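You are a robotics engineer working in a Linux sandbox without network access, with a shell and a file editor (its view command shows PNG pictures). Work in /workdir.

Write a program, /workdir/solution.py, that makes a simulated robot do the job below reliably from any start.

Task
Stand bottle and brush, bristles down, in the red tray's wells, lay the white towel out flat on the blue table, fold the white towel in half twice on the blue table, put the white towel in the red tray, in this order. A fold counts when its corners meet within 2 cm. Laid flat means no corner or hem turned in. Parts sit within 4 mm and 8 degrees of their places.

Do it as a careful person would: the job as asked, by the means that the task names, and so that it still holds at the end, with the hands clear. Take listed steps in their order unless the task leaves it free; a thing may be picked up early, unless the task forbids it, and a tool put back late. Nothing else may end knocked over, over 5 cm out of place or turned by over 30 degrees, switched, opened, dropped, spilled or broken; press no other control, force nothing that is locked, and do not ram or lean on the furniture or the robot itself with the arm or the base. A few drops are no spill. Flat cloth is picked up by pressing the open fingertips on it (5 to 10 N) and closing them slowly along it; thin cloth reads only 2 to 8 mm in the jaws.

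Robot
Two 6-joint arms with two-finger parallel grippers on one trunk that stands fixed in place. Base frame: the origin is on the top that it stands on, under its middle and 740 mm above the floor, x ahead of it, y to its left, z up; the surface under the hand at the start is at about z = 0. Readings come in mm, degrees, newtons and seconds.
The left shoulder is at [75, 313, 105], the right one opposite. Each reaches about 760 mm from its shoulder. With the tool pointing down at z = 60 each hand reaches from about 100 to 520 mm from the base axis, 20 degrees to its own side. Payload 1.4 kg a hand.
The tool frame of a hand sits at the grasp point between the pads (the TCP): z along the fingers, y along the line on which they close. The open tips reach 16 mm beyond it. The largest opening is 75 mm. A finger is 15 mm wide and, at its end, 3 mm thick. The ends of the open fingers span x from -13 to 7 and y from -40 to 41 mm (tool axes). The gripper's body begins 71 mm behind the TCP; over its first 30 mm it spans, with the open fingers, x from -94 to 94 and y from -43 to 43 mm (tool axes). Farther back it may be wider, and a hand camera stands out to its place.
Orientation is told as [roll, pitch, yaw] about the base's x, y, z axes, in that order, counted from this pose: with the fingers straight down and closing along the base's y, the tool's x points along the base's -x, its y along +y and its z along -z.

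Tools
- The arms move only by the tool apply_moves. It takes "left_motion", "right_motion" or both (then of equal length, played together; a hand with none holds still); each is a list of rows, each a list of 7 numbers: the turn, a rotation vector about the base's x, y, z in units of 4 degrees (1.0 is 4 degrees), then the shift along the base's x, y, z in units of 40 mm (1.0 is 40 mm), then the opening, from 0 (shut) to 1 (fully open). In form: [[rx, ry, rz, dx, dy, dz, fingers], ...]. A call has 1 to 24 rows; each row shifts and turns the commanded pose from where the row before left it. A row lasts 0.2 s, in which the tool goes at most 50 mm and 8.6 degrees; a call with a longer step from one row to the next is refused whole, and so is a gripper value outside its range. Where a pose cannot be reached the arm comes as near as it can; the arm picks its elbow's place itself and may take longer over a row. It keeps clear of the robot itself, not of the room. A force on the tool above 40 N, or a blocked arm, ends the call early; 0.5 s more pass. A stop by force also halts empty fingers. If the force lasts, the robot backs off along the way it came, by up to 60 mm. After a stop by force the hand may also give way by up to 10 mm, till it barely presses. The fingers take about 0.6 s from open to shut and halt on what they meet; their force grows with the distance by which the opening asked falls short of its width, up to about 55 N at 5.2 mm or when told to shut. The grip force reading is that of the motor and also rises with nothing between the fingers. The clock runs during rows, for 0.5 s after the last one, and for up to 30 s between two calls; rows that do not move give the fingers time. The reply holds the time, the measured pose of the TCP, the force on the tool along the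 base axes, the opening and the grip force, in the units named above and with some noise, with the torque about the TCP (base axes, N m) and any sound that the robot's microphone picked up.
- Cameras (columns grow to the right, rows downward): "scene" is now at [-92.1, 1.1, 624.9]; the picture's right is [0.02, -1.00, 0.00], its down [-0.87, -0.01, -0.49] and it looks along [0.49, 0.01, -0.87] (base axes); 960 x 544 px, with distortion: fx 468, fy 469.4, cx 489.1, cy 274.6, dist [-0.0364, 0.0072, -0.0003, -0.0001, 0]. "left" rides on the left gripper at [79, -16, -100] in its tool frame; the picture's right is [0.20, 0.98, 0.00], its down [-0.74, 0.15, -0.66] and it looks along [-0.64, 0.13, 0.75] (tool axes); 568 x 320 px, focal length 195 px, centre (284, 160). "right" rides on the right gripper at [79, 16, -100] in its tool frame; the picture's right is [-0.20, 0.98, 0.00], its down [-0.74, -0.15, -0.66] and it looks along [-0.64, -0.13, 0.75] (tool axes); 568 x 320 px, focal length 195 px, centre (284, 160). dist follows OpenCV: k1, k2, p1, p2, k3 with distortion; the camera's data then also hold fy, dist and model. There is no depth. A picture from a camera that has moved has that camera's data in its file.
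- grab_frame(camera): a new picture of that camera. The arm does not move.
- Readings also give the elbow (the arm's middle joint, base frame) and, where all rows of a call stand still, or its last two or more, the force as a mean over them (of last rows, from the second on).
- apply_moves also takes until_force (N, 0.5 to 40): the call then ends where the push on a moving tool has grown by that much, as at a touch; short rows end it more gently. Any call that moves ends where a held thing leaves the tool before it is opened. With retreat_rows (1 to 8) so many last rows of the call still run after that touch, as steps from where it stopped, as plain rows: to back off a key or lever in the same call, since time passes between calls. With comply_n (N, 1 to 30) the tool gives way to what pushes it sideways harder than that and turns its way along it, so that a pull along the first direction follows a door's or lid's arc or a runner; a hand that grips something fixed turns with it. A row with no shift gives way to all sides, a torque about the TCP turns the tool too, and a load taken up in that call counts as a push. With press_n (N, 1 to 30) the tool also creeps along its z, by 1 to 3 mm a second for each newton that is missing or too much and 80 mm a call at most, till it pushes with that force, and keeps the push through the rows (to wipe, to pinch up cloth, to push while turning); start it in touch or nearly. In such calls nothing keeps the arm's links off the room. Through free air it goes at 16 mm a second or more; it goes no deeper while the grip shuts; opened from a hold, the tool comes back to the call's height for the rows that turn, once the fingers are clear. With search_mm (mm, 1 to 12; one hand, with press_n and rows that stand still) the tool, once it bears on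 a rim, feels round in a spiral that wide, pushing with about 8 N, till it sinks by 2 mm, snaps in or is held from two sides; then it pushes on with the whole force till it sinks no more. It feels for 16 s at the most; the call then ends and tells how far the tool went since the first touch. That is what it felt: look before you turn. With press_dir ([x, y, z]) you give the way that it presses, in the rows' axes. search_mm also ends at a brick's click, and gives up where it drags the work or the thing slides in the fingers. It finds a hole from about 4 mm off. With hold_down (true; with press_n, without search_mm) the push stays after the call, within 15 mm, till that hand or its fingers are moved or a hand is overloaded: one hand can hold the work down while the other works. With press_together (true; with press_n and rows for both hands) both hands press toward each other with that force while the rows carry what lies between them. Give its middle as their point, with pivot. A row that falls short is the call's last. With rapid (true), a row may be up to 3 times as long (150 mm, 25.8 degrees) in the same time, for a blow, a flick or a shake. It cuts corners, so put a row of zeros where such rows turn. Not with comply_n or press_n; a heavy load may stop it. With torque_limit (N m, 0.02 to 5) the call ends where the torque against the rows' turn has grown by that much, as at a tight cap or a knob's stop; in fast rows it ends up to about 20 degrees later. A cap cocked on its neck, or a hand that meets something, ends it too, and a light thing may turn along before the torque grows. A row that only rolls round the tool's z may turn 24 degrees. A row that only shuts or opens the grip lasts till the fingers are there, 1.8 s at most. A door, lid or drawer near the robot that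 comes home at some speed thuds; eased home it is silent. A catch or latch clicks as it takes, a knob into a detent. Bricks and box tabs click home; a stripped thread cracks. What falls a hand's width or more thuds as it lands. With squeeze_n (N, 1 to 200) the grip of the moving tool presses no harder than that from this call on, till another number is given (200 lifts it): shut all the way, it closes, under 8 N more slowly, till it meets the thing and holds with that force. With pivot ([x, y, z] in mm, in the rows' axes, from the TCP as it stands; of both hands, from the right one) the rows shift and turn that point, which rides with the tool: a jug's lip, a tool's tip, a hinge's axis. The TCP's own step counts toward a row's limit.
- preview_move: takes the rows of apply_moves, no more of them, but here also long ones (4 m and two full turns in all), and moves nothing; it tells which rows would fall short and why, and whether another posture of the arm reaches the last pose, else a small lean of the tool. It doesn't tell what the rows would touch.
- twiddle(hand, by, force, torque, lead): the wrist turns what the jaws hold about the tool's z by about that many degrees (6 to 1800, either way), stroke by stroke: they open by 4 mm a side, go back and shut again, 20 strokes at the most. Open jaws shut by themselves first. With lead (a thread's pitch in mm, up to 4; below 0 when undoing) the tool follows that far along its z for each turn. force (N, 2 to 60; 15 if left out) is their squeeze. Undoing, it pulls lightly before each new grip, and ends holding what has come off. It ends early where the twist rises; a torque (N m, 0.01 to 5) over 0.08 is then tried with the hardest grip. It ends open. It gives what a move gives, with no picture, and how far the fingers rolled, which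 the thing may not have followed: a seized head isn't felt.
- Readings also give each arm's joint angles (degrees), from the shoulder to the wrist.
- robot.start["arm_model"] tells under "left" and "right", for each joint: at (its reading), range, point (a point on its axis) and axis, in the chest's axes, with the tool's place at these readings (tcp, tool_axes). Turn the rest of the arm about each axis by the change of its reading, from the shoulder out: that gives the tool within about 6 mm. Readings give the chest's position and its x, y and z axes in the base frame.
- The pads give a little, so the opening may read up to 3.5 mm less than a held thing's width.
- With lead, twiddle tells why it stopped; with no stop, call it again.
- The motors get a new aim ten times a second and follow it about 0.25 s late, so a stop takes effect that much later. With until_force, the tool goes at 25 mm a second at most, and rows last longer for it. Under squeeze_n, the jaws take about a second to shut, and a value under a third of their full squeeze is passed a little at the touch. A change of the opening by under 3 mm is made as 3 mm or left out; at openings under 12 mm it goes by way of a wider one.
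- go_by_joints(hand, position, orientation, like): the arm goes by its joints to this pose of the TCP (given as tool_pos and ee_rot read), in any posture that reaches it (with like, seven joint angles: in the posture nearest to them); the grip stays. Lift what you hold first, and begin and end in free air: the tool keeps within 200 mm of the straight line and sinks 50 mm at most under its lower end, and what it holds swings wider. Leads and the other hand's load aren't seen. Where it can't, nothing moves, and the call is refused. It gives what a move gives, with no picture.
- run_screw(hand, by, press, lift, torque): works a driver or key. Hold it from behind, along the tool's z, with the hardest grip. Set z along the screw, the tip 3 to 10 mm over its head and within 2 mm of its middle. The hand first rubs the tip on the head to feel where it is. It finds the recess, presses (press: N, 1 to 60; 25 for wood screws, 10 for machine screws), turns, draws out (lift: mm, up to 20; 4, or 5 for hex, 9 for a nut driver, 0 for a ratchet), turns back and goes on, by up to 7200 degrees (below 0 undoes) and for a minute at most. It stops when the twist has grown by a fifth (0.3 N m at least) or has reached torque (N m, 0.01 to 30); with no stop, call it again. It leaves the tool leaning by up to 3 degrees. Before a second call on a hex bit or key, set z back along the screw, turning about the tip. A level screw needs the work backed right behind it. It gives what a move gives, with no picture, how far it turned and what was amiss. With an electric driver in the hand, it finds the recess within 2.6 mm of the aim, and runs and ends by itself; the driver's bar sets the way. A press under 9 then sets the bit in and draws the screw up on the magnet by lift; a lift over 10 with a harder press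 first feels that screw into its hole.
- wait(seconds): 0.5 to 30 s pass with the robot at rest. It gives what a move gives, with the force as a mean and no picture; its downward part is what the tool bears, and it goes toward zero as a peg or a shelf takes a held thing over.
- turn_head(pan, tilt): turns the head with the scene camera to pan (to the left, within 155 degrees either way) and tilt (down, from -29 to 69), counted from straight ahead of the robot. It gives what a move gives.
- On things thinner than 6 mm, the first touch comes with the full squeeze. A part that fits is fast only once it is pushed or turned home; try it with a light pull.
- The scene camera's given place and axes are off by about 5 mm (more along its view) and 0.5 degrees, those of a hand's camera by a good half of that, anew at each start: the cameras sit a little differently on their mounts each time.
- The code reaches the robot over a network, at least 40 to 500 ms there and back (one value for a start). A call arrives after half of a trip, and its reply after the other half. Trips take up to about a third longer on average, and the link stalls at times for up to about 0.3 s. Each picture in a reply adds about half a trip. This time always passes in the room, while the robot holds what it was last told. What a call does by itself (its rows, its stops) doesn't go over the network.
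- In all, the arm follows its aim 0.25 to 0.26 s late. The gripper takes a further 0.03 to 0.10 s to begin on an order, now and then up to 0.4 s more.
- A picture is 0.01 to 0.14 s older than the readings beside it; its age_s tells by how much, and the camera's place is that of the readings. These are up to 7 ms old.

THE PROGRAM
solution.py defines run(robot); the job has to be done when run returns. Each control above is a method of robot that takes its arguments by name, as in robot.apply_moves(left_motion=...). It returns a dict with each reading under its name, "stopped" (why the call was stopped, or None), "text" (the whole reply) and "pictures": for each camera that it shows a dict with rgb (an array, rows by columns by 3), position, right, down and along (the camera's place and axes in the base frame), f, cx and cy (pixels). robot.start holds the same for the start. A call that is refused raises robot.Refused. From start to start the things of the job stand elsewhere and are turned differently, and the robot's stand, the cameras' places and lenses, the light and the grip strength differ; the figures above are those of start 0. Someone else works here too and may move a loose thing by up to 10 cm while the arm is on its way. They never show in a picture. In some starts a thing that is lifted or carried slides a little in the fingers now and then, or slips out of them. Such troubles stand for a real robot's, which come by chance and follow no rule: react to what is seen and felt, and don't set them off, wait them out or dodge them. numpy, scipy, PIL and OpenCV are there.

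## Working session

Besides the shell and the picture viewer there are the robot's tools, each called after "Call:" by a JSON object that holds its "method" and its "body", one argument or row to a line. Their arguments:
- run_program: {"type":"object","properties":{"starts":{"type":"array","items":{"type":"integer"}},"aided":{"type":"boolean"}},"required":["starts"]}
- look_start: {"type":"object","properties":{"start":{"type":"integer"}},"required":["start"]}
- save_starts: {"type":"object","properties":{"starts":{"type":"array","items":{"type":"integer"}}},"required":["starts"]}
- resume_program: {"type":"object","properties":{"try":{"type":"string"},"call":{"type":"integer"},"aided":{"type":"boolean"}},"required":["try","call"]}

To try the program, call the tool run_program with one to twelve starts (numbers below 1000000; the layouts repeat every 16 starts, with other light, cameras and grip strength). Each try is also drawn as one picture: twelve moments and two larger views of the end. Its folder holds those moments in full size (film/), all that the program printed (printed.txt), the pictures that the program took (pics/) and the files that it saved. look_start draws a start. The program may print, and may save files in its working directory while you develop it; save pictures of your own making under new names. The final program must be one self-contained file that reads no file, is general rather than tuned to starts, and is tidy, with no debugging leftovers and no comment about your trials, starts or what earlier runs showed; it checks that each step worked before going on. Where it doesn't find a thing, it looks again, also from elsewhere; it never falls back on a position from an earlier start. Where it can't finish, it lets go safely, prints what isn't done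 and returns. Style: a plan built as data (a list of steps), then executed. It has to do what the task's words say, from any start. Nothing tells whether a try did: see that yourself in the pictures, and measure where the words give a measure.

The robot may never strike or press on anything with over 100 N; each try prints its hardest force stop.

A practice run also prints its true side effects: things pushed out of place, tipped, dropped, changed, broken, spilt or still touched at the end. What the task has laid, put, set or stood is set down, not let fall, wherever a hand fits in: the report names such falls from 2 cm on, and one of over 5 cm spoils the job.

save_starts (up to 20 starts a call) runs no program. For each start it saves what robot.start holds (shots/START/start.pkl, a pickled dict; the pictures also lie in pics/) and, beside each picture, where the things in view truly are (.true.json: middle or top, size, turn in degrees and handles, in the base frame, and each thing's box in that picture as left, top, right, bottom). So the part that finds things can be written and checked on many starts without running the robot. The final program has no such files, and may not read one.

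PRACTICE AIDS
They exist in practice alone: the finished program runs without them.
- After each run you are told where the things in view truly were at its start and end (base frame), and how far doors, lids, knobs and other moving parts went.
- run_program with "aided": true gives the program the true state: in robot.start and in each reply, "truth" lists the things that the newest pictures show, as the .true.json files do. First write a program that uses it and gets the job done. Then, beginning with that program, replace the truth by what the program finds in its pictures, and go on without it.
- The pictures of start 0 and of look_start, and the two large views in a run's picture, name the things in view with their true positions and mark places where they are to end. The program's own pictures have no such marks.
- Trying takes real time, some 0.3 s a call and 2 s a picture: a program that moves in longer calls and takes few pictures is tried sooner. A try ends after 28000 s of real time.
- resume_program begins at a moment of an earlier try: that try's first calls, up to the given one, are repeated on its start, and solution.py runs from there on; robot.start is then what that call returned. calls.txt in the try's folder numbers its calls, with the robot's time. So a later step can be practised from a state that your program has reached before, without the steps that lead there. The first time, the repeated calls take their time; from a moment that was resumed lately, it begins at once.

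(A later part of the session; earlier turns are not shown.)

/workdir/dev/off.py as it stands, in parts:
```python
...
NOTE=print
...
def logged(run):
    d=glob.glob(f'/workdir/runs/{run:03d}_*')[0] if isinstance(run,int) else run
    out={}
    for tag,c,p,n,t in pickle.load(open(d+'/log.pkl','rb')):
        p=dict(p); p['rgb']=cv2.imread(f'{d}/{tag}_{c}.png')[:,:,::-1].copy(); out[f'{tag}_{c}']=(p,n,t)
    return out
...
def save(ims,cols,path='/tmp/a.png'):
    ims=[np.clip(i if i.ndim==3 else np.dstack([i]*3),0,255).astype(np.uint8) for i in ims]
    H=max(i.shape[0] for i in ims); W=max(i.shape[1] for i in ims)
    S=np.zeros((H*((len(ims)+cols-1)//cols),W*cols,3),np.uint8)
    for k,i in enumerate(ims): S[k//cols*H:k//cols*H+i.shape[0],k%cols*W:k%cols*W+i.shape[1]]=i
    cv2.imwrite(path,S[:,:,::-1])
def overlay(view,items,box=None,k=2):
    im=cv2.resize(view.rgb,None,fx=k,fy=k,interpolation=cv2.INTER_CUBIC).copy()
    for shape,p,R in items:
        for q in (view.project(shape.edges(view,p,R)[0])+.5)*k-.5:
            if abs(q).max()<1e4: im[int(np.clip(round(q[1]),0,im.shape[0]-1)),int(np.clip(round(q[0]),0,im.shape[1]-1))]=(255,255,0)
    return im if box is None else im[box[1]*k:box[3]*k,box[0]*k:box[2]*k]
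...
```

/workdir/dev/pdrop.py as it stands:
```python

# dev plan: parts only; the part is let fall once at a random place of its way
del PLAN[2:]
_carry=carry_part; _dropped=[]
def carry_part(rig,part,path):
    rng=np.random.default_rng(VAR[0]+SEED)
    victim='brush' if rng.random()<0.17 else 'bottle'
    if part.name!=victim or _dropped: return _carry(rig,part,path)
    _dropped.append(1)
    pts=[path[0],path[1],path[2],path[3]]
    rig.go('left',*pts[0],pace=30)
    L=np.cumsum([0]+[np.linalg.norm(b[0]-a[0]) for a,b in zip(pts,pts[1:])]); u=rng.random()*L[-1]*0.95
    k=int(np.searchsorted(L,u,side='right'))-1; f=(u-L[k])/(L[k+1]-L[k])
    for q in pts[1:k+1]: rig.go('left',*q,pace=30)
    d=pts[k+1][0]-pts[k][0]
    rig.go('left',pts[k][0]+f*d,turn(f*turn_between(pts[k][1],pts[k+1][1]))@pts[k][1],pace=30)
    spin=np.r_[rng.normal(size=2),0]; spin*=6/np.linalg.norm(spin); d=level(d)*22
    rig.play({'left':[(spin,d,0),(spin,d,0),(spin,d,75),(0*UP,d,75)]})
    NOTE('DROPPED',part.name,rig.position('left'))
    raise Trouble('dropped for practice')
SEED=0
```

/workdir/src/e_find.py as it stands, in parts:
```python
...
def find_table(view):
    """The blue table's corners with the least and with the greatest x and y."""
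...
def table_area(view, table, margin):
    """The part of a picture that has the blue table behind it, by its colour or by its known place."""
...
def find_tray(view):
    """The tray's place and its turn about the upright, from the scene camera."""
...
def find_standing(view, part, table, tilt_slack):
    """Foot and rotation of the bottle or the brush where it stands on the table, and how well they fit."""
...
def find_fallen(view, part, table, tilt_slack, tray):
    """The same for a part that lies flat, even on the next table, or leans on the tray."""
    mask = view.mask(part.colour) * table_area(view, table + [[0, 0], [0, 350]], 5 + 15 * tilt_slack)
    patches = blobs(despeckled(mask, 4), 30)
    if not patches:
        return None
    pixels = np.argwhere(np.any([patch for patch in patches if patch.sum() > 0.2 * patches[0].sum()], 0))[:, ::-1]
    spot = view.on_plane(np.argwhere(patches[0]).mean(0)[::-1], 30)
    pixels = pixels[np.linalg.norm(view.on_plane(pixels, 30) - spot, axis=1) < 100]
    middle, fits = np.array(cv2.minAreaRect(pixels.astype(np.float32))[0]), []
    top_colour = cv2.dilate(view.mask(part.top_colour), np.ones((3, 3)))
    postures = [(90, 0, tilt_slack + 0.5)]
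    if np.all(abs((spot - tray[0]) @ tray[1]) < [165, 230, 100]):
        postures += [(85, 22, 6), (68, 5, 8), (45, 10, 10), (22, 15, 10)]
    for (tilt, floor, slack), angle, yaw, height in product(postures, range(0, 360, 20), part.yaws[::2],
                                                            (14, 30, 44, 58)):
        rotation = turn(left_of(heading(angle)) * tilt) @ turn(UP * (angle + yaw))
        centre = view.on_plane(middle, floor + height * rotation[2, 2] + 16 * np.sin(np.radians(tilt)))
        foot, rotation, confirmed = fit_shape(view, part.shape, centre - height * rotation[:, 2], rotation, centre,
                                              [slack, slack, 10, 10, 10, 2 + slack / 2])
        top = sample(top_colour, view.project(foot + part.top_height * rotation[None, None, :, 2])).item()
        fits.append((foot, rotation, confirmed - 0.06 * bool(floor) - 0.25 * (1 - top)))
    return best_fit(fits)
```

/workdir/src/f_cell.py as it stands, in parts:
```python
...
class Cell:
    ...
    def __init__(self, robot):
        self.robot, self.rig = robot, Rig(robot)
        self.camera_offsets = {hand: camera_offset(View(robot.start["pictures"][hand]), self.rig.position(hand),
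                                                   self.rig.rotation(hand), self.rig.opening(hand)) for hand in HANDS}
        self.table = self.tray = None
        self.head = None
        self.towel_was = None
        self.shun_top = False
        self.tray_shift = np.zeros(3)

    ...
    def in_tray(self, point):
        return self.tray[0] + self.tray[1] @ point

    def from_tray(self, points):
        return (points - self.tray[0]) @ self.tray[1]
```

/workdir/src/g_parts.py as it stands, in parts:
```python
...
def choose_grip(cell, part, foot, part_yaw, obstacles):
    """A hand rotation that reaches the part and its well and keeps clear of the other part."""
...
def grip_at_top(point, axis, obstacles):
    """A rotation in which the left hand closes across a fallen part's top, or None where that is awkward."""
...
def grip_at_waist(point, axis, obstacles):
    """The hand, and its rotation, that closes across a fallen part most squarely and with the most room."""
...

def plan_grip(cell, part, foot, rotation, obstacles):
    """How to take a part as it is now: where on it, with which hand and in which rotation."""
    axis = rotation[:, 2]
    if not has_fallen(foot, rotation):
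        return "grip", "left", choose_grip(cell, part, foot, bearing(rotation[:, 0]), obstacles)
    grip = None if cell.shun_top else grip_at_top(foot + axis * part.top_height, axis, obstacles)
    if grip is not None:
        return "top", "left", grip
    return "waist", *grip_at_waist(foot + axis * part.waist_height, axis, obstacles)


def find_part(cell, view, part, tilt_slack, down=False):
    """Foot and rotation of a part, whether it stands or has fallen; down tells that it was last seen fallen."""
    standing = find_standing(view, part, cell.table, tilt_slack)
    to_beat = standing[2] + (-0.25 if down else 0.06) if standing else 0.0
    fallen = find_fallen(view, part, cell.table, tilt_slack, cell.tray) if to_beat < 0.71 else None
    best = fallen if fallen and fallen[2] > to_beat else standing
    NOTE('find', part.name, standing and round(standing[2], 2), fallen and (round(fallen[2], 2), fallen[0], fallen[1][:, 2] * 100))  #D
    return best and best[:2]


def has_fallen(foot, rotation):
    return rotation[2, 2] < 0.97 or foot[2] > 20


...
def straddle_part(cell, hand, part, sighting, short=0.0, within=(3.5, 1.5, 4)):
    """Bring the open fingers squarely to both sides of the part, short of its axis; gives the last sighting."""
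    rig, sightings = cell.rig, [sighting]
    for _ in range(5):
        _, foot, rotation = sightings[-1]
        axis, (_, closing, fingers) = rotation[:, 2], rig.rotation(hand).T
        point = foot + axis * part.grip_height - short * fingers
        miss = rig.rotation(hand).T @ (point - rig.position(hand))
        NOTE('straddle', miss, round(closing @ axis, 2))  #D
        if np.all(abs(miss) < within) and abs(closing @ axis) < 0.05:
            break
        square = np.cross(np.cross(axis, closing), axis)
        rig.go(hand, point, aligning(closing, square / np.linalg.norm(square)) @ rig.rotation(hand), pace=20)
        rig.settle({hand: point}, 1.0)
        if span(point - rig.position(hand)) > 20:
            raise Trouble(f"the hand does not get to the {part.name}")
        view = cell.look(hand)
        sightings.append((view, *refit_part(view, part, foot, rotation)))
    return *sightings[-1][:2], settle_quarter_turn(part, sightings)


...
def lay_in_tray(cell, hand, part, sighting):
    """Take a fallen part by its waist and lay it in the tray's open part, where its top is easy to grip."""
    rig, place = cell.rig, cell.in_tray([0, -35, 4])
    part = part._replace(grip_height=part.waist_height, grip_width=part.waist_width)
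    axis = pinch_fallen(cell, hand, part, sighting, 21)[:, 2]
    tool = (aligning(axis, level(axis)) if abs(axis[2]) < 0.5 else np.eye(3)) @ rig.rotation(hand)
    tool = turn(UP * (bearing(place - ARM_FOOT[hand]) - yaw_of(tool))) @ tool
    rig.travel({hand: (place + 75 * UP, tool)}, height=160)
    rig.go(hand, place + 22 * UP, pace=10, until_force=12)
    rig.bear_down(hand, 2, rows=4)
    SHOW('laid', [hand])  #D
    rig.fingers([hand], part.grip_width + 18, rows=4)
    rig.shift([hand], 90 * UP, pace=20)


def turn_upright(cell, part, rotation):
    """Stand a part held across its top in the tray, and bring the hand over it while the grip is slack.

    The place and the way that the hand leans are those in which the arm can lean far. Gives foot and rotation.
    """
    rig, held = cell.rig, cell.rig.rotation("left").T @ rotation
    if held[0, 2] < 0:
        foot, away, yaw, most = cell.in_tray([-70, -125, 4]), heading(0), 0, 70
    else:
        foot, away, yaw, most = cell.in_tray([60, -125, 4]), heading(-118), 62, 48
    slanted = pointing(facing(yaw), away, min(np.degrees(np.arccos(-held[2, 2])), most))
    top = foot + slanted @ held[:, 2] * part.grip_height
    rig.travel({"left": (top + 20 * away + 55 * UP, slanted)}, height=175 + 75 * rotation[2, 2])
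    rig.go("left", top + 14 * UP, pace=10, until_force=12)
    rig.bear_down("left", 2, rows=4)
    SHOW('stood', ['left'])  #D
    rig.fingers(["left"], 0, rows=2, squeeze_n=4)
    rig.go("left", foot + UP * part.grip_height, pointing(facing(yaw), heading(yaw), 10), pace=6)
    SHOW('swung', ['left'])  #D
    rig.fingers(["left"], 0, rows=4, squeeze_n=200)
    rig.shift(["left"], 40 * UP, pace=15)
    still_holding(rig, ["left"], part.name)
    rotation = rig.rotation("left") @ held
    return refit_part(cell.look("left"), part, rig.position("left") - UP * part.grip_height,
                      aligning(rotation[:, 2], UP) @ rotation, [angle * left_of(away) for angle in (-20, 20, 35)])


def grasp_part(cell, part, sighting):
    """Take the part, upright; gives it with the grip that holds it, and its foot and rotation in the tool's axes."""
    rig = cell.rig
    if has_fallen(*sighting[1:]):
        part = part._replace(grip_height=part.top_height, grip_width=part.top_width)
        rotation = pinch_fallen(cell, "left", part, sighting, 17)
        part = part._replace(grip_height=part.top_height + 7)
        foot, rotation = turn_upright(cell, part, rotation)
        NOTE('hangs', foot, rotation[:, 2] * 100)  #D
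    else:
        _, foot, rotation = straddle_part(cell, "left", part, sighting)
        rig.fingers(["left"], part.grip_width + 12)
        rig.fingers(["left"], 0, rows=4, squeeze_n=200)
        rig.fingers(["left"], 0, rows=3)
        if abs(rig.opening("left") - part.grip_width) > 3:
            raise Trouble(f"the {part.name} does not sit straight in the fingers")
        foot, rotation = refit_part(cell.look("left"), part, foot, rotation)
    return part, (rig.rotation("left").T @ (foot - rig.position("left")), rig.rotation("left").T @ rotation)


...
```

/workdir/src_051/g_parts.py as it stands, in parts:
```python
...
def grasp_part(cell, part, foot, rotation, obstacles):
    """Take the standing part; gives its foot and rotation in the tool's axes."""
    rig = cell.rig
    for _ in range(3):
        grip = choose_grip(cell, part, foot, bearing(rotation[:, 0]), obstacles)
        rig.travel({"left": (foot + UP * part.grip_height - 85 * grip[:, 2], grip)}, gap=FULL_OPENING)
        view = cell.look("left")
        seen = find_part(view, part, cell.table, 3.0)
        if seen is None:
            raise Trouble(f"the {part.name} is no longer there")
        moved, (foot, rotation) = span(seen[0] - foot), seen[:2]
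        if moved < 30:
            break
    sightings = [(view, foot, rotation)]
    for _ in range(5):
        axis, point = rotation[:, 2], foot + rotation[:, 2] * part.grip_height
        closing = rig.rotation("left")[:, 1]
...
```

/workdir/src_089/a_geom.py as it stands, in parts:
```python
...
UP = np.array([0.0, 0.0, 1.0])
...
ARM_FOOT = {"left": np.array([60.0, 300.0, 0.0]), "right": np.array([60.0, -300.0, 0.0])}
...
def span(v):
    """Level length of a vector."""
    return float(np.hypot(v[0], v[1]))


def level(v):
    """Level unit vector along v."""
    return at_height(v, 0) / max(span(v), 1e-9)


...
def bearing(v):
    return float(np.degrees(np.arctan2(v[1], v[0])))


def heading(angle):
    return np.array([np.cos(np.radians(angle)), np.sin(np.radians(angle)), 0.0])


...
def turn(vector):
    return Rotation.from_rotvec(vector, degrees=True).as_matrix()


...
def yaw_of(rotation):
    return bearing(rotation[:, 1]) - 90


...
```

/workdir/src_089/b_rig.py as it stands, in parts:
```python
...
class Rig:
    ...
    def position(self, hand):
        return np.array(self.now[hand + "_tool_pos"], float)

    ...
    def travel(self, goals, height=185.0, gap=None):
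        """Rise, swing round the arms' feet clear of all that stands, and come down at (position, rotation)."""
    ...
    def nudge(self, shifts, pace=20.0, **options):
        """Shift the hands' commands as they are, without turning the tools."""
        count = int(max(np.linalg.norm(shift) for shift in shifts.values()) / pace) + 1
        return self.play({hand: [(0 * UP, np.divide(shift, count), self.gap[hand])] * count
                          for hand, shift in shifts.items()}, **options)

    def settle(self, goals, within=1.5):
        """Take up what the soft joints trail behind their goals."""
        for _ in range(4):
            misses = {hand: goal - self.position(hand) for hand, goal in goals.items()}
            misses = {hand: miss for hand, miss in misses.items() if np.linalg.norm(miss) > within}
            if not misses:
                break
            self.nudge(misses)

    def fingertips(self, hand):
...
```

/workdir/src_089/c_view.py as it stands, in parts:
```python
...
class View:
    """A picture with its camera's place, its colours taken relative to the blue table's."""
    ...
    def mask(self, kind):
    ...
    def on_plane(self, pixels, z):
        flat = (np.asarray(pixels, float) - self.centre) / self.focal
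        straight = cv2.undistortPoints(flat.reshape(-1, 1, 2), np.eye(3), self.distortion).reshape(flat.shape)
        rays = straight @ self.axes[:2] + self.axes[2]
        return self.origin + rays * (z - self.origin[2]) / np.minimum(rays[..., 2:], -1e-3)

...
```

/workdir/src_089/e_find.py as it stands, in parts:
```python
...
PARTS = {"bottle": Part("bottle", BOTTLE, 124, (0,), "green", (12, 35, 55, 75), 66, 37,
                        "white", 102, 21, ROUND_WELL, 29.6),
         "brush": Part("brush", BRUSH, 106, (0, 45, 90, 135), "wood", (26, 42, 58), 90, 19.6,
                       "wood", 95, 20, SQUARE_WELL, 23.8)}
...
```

```bash
cd /workdir; cat > /tmp/t2.py <<'E'
exec(open('dev/off.py').read())
L=logged('runs/091_start14'); ks=list(L); 
v=View(L[ks[0]][0]); table=find_table(v); tray=find_tray(v); print(table)
part=PARTS['brush']
bf=best_fit
def best_fit(fits,least=0.45): return bf(fits,-1)
ims=[]
late=[k for k in ks if L[k][1]['clock']>88 and 'left' in k][:2]
for k in late:
    v=View(L[k][0]); f=find_fallen(v,part,table,3.0,tray)
    print(k,f and (f[0],f[1][:,2]*100,round(f[2],2)))
    ims+= [overlay(v,[(part.shape,f[0],f[1])] if f else [],k=1), v.mask('wood')*150+100*table_area(v,table+[[0,0],[0,350]],50)]
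for r,t0,t1 in (('runs/091_start9',70,93),('runs/091_start6',80,140)):
    L=logged(r)
    for k in [k for k in L if t0<L[k][1]['clock']<t1][:4]:
        p=L[k][0]['rgb']; ims.append(p if 'left' in k else cv2.resize(p[180:400,200:590],(568,320))); print(r,k)
save(ims,3)
E
python3 /tmp/t2.py; awk '$1>73 && $1<93' runs/091_start9/trace.txt | cut -c1-200;  awk '$1>83 && $1<104' runs/091_start6/trace.txt | cut -c1-200
```

```text
[[   0. -414.]
 [ 586.  532.]]
017_left (array([261.6, 434.6,  16.8]), array([-75. ,  66.2,   0.5]), 0.26)
020_left (array([203.7, 389. ,  16.2]), array([31. , 95.1, -1.5]), 0.28)
runs/091_start9 011_left
runs/091_start6 010_scene
runs/091_start6 011_scene
runs/091_start6 012_left
runs/091_start6 013_left
  74.1 L [224.8, 159.6, 28.9] [4.1, 1.1, -150.4] o20.9 rows 3   [248.0, 165.0, 23.0] yaw 120.0 tilt 90 tray [265.0, 200.0]
  81.2 L [245.3, 68.1, 161.6] [-2.8, -69.1, 1.4] o20.9 rows 30   [222.0, 54.0, 125.0] yaw -90.0 tilt 21 tray [265.0, 200.0]
  83.6 L [227.4, 75.0, 126.1] [-0.9, -70.0, 0.5] o20.9 rows 5 {'until_force': 12}  [204.0, 61.0, 88.0] yaw -89.0 tilt 20 tray [265.0, 200.0]
  84.9 L [227.6, 75.3, 125.9] [-1.2, -70.2, 0.8] o20.9 rows 4 {'press_n': 2, 'press_dir': [0, 0, -1]}  [205.0, 61.0, 88.0] yaw -89.0 tilt 20 tray [265.0, 200.0]
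  85.9 L [228.4, 75.5, 125.1] [-1.2, -70.8, 0.9] o21.8 rows 2 {'squeeze_n': 4}  [205.0, 61.0, 88.0] yaw -89.0 tilt 21 tray [265.0, 200.0]
  88.8 L [228.7, 76.5, 125.0] [0.9, -21.2, 0.4] o22.4 rows 9   [205.0, 59.0, 86.0] yaw -81.0 tilt 26 tray [265.0, 200.0]
  90.1 L [228.8, 77.4, 124.8] [1.0, -21.0, 0.3] o21.3 rows 4 {'squeeze_n': 200}  [205.0, 59.0, 86.0] yaw -81.0 tilt 27 tray [264.0, 199.0]
  91.3 L [191.0, 73.9, 144.0] [0.7, -9.7, -0.4] o21.1 rows 3   [155.0, 57.0, 107.0] yaw -82.0 tilt 39 tray [264.0, 199.0]
  92.6 L [191.2, 71.1, 190.6] [-4.3, -11.6, 0.7] o21.1 rows 2   [156.0, 51.0, 155.0] yaw -82.0 tilt 37 tray [264.0, 199.0]
  83.6 L [275.0, 78.9, 23.4] [1.8, 0.3, -138.3] o20.5 rows 3   [306.0, 120.0, 23.0] yaw -45.0 tilt 90 tray [265.0, 200.0]
  91.5 L [241.7, 75.1, 163.2] [0.8, -68.6, -1.5] o20.5 rows 30   [224.0, 78.0, 116.0] yaw 103.0 tilt 23 tray [265.0, 200.0]
  94.3 L [225.5, 71.7, 123.7] [-1.1, -69.0, 0.9] o20.5 rows 5 {'until_force': 12}  [209.0, 75.0, 76.0] yaw 104.0 tilt 23 tray [265.0, 200.0]
  96.0 L [225.3, 73.3, 115.6] [0.6, -69.1, -0.7] o20.5 rows 4 {'press_n': 2, 'press_dir': [0, 0, -1]}  [208.0, 77.0, 68.0] yaw 104.0 tilt 22 tray [265.0, 200.0]
  97.8 L [225.3, 73.2, 115.7] [0.6, -69.3, -0.7] o20.5 rows 4 {'press_n': 2, 'press_dir': [0, 0, -1]}  [208.0, 77.0, 68.0] yaw 104.0 tilt 22 tray [265.0, 200.0]
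  99.2 L [225.9, 73.3, 115.1] [0.3, -69.8, -0.2] o21.4 rows 2 {'squeeze_n': 4}  [209.0, 77.0, 68.0] yaw 104.0 tilt 23 tray [265.0, 200.0]
 102.9 L [199.9, 71.6, 112.4] [-0.9, -12.7, 0.6] o0.0 rows 9   [184.0, 74.0, 67.0] yaw 110.0 tilt 5 tray [265.0, 200.0]
```

View /tmp/a.png

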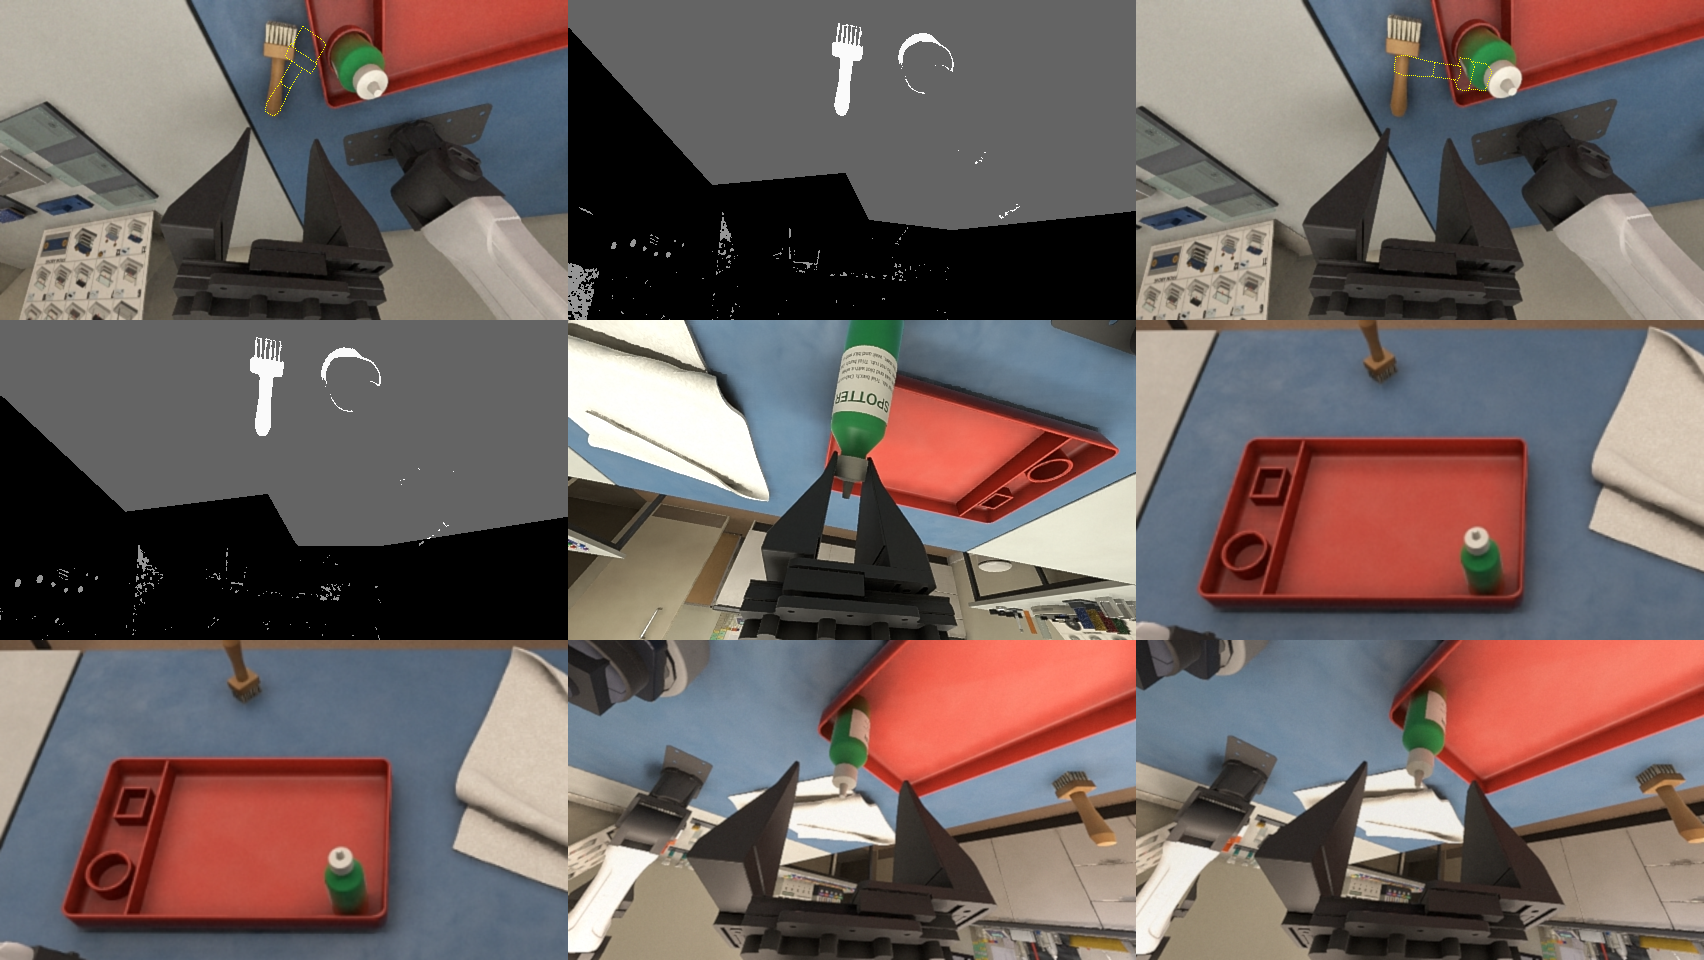

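```bash
cd /workdir; python3 - <<'E'
p='src/e_find.py'; s=open(p).read()
a=s.index("    pixels = np.argwhere(np.any([patch for patch"); b=s.index("    top_colour = cv2.dilate")
s=s[:a]+'''    middle, fits = np.array(cv2.minAreaRect(np.argwhere(patches[0])[:, ::-1].astype(np.float32))[0]), []
'''+s[b:]
s=s.replace("    if np.all(abs((spot - tray[0]) @ tray[1]) < [165, 230, 100]):","    if np.all(abs((view.on_plane(middle, 30) - tray[0]) @ tray[1]) < [165, 230, 100]):")
s=s.replace("(14, 30, 44, 58)):","(14, 30, 44, 58, 76)):")
open(p,'w').write(s)

p='src/f_cell.py'; s=open(p).read()
s=s.replace("self.shun_top = False","self.fumbled = False")
open(p,'w').write(s)

p='src/b_rig.py'; s=open(p).read()
s=s.replace('''            if not misses:
                break
            self.nudge(misses)
''','''            if not misses or not self.nudge(misses) and self.now["stopped"]:
                break
''')
open(p,'w').write(s)

p='src/g_parts.py'; s=open(p).read()
s=s.replace("cell.shun_top","cell.fumbled")
a=s.index("def plan_grip"); b=s.index("def find_part")
s=s[:a]+'''def near_tray_wall(cell, point):
    x, y, z = cell.from_tray(point)
    return z < 75 and abs(x) < 128 and abs(y) < 193 and not (abs(x) < 68 and -135 < y < 70)


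def plan_grip(cell, part, foot, rotation, obstacles):
    """How to take a part as it is now: where on it, with which hand and in which rotation.

    A fallen part is taken at its top unless that lies at a wall; after a failed try the other way comes first.
    """
    if not has_fallen(foot, rotation):
        return "grip", "left", choose_grip(cell, part, foot, bearing(rotation[:, 0]), obstacles)
    axis = rotation[:, 2]
    top = foot + axis * part.top_height
    grip = grip_at_top(top, axis, obstacles) if near_tray_wall(cell, top) == cell.fumbled else None
    if grip is not None:
        return "top", "left", grip
    return "waist", *grip_at_waist(foot + axis * part.waist_height, axis, obstacles)


'''+s[b:]
s=s.replace('''        rig.settle({hand: point}, 1.0)
        if span(point - rig.position(hand)) > 20:
''','''        if not rig.now["stopped"]:
            rig.settle({hand: point}, 1.0)
        if rig.now["stopped"] or span(point - rig.position(hand)) > 20:
''')
s=s.replace('''    tool = turn(UP * (bearing(place - ARM_FOOT[hand]) - yaw_of(tool))) @ tool
    rig.travel({hand: (place + 75 * UP, tool)}, height=160)
''','''    spins = [turn(UP * (bearing(place - ARM_FOOT[hand]) + aside - yaw_of(tool))) for aside in (0, 45, -45, -90, 90)]
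    spin = next((spin for spin in spins if spin @ level(axis) @ level(place - ARM_FOOT["left"]) > -0.15), spins[-1])
    rig.travel({hand: (place + 75 * UP, spin @ tool)}, height=160)
''')
s=s.replace('''    """Take a fallen part by its waist and lay it in the tray's open part, where its top is easy to grip."""''','''    """Take a fallen part by its waist and lay it in the tray's open part, its top not toward the left shoulder."""''')
s=s.replace('''        foot, away, yaw, most = cell.in_tray([-70, -125, 4]), heading(0), 0, 70
    else:
        foot, away, yaw, most = cell.in_tray([60, -125, 4]), heading(-118), 62, 48
''','''        foot, away, yaw, most = cell.in_tray([-70, aside, 4]), heading(0), 0, 70
    else:
        foot, away, yaw, most = cell.in_tray([60, aside, 4]), heading(-118), 62, 48
''')
s=s.replace('''    rig, held = cell.rig, cell.rig.rotation("left").T @ rotation
''','''    rig, held = cell.rig, cell.rig.rotation("left").T @ rotation
    aside = np.clip(175 - cell.tray[0][1], -125, -108)
''')
s=s.replace('''        foot, rotation = turn_upright(cell, part, rotation)
        NOTE('hangs', foot, rotation[:, 2] * 100)  #D
''','''        for _ in range(3):
            foot, rotation = turn_upright(cell, part, rotation)
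            NOTE('hangs', foot, rotation[:, 2] * 100)  #D
            if rotation[2, 2] > 0.94:
                break
''')
open(p,'w').write(s)
E
cat > /tmp/t3.py <<'E'
exec(open('dev/off.py').read())
import time
def load(d,n):
    p=json.load(open(f'{d}/pics/{n}.json')); p['rgb']=cv2.imread(f'{d}/pics/{n}.png')[:,:,::-1]; return View(p)
bf=best_fit
def best_fit(fits,least=0.45): return bf(fits,min(least,0.2))
d='runs/089_start263'; v=load(d,'074_scene'); table=find_table(v); tray=find_tray(v)
for n in ['074_scene','084_left','096_left']:
    f=find_fallen(load(d,n),PARTS['bottle'],table,.3 if 'scene' in n else 3.,tray); print(n,f and (f[0],f[1][:,2]*100,round(f[2],2)))
d='runs/089_start260'; v=load(d,'033_scene'); table=find_table(v); tray=find_tray(v)
for n in ['033_scene','041_left','043_left']:
    t=time.time(); f=find_fallen(load(d,n),PARTS['bottle'],table,.3 if 'scene' in n else 3.,tray); print(n,f and (f[0],f[1][:,2]*100,round(f[2],2)),round(time.time()-t,1))
L=logged('runs/091_start14'); v=View(L['000_scene'][0]); table=find_table(v); tray=find_tray(v)
for k in ('017_left','020_left'):
    t=time.time(); f=find_fallen(View(L[k][0]),PARTS['brush'],table,3.,tray); print(k,f and (f[0],f[1][:,2]*100,round(f[2],2)),round(time.time()-t,1))
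E
cat > /tmp/t4.py <<'E'
exec(open('dev/off.py').read())
def load(d,n):
    p=json.load(open(f'{d}/pics/{n}.json')); p['rgb']=cv2.imread(f'{d}/pics/{n}.png')[:,:,::-1]; return View(p)
bf=best_fit
def best_fit(fits,least=0.45): return bf(fits,min(least,0.2))
for d in sorted(glob.glob('runs/08[79]_start*')):
    n=sorted(glob.glob(d+'/pics/*_scene.json'))[1].split('/')[-1][:-5]; v=load(d,n); table=find_table(v); tray=find_tray(v); o=[]
    for part in PARTS.values():
        st=find_standing(v,part,table,.3); f=find_fallen(v,part,table,.3,tray) if st[2]<0.66 else None
        o+=[round(st[2],2),f and round(f[2],2)]
    print(d[-3:],*o,end=' | ',flush=True)
E
export OMP_NUM_THREADS=1; (timeout 100 python3 /tmp/t4.py > /tmp/t4.out 2>&1 &) ; timeout 100 python3 /tmp/t3.py; sleep 3; cat /tmp/t4.out; sed -i 's/^SEED=0/SEED=1/' dev/pdrop.py; bash dev/mk2.sh pdrop >/dev/null
```

```text
074_scene (array([493.6, -32.2,  16.4]), array([100. ,   2. ,   0.1]), 0.86)
084_left (array([493.1, -30.8,  21.7]), array([99.8, -5.6,  1.6]), 0.66)
096_left (array([490.8, -34.3,  23.1]), array([100. ,  -0.1,  -1.9]), 0.65)
033_scene (array([279.7, 312.4,  44. ]), array([-95.1,  15.2,  27.1]), 0.73) 7.0
041_left (array([289. , 319.1,  47.4]), array([-95.7,  16.5,  23.9]), 0.74) 6.8
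043_left (array([286.1, 312.7,  43.5]), array([-96.3,  15.7,  21.9]), 0.61) 7.5
017_left (array([278.8, 466.4,  15.7]), array([-94.3,  33.3,   0.6]), 0.77) 3.5
020_left (array([276.9, 467.7,  14.6]), array([-94.3,  33.1,   1.8]), 0.77) 3.5
240 0.68 None 0.75 None | 241 0.67 None 0.74 None | 242 0.69 None 0.83 None | 243 0.8 None 0.83 None | 244 0.69 None 0.69 None | 245 0.66 None 0.71 None | 246 0.71 None 0.72 None | 247 0.76 None 0.74 None | 248 0.69 None 0.69 None | 249 0.7 None 0.71 None | 250 0.7 None 0.79 None | 251 0.66 0.54 0.59 0.5 | 252 0.78 None 0.85 None | 253 0.62 0.54 0.81 None | 254 0.6 0.6 0.77 None | 255 0.67 None 0.81 None | 256 0.68 None 0.79 None | 257 0.72 None 0.79 None | 258 0.7 None 0.77 None | 259 0.76 None 0.8 None | 260 0.71 None 0.68 None | 261 0.66 None 0.76 None | 262 0.77 None 0.81 None | 263 0.69 None 0.73 None | 
```

```bash
cd /workdir; sed -i 's/(-0.25 if down else 0.06)/(-0.25 if down else 0.12)/; s/if to_beat < 0.71 else None/if to_beat < 0.78 else None/' src/g_parts.py; grep -n "to_beat" src/g_parts.py; sed -i 's/^SEED=1/SEED=0/' dev/pdrop.py; bash dev/mk2.sh pdrop >/dev/null
```

```text
134:    to_beat = standing[2] + (-0.25 if down else 0.12) if standing else 0.0
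135:    fallen = find_fallen(view, part, cell.table, tilt_slack, cell.tray) if to_beat < 0.78 else None
136:    best = fallen if fallen and fallen[2] > to_beat else standing
```

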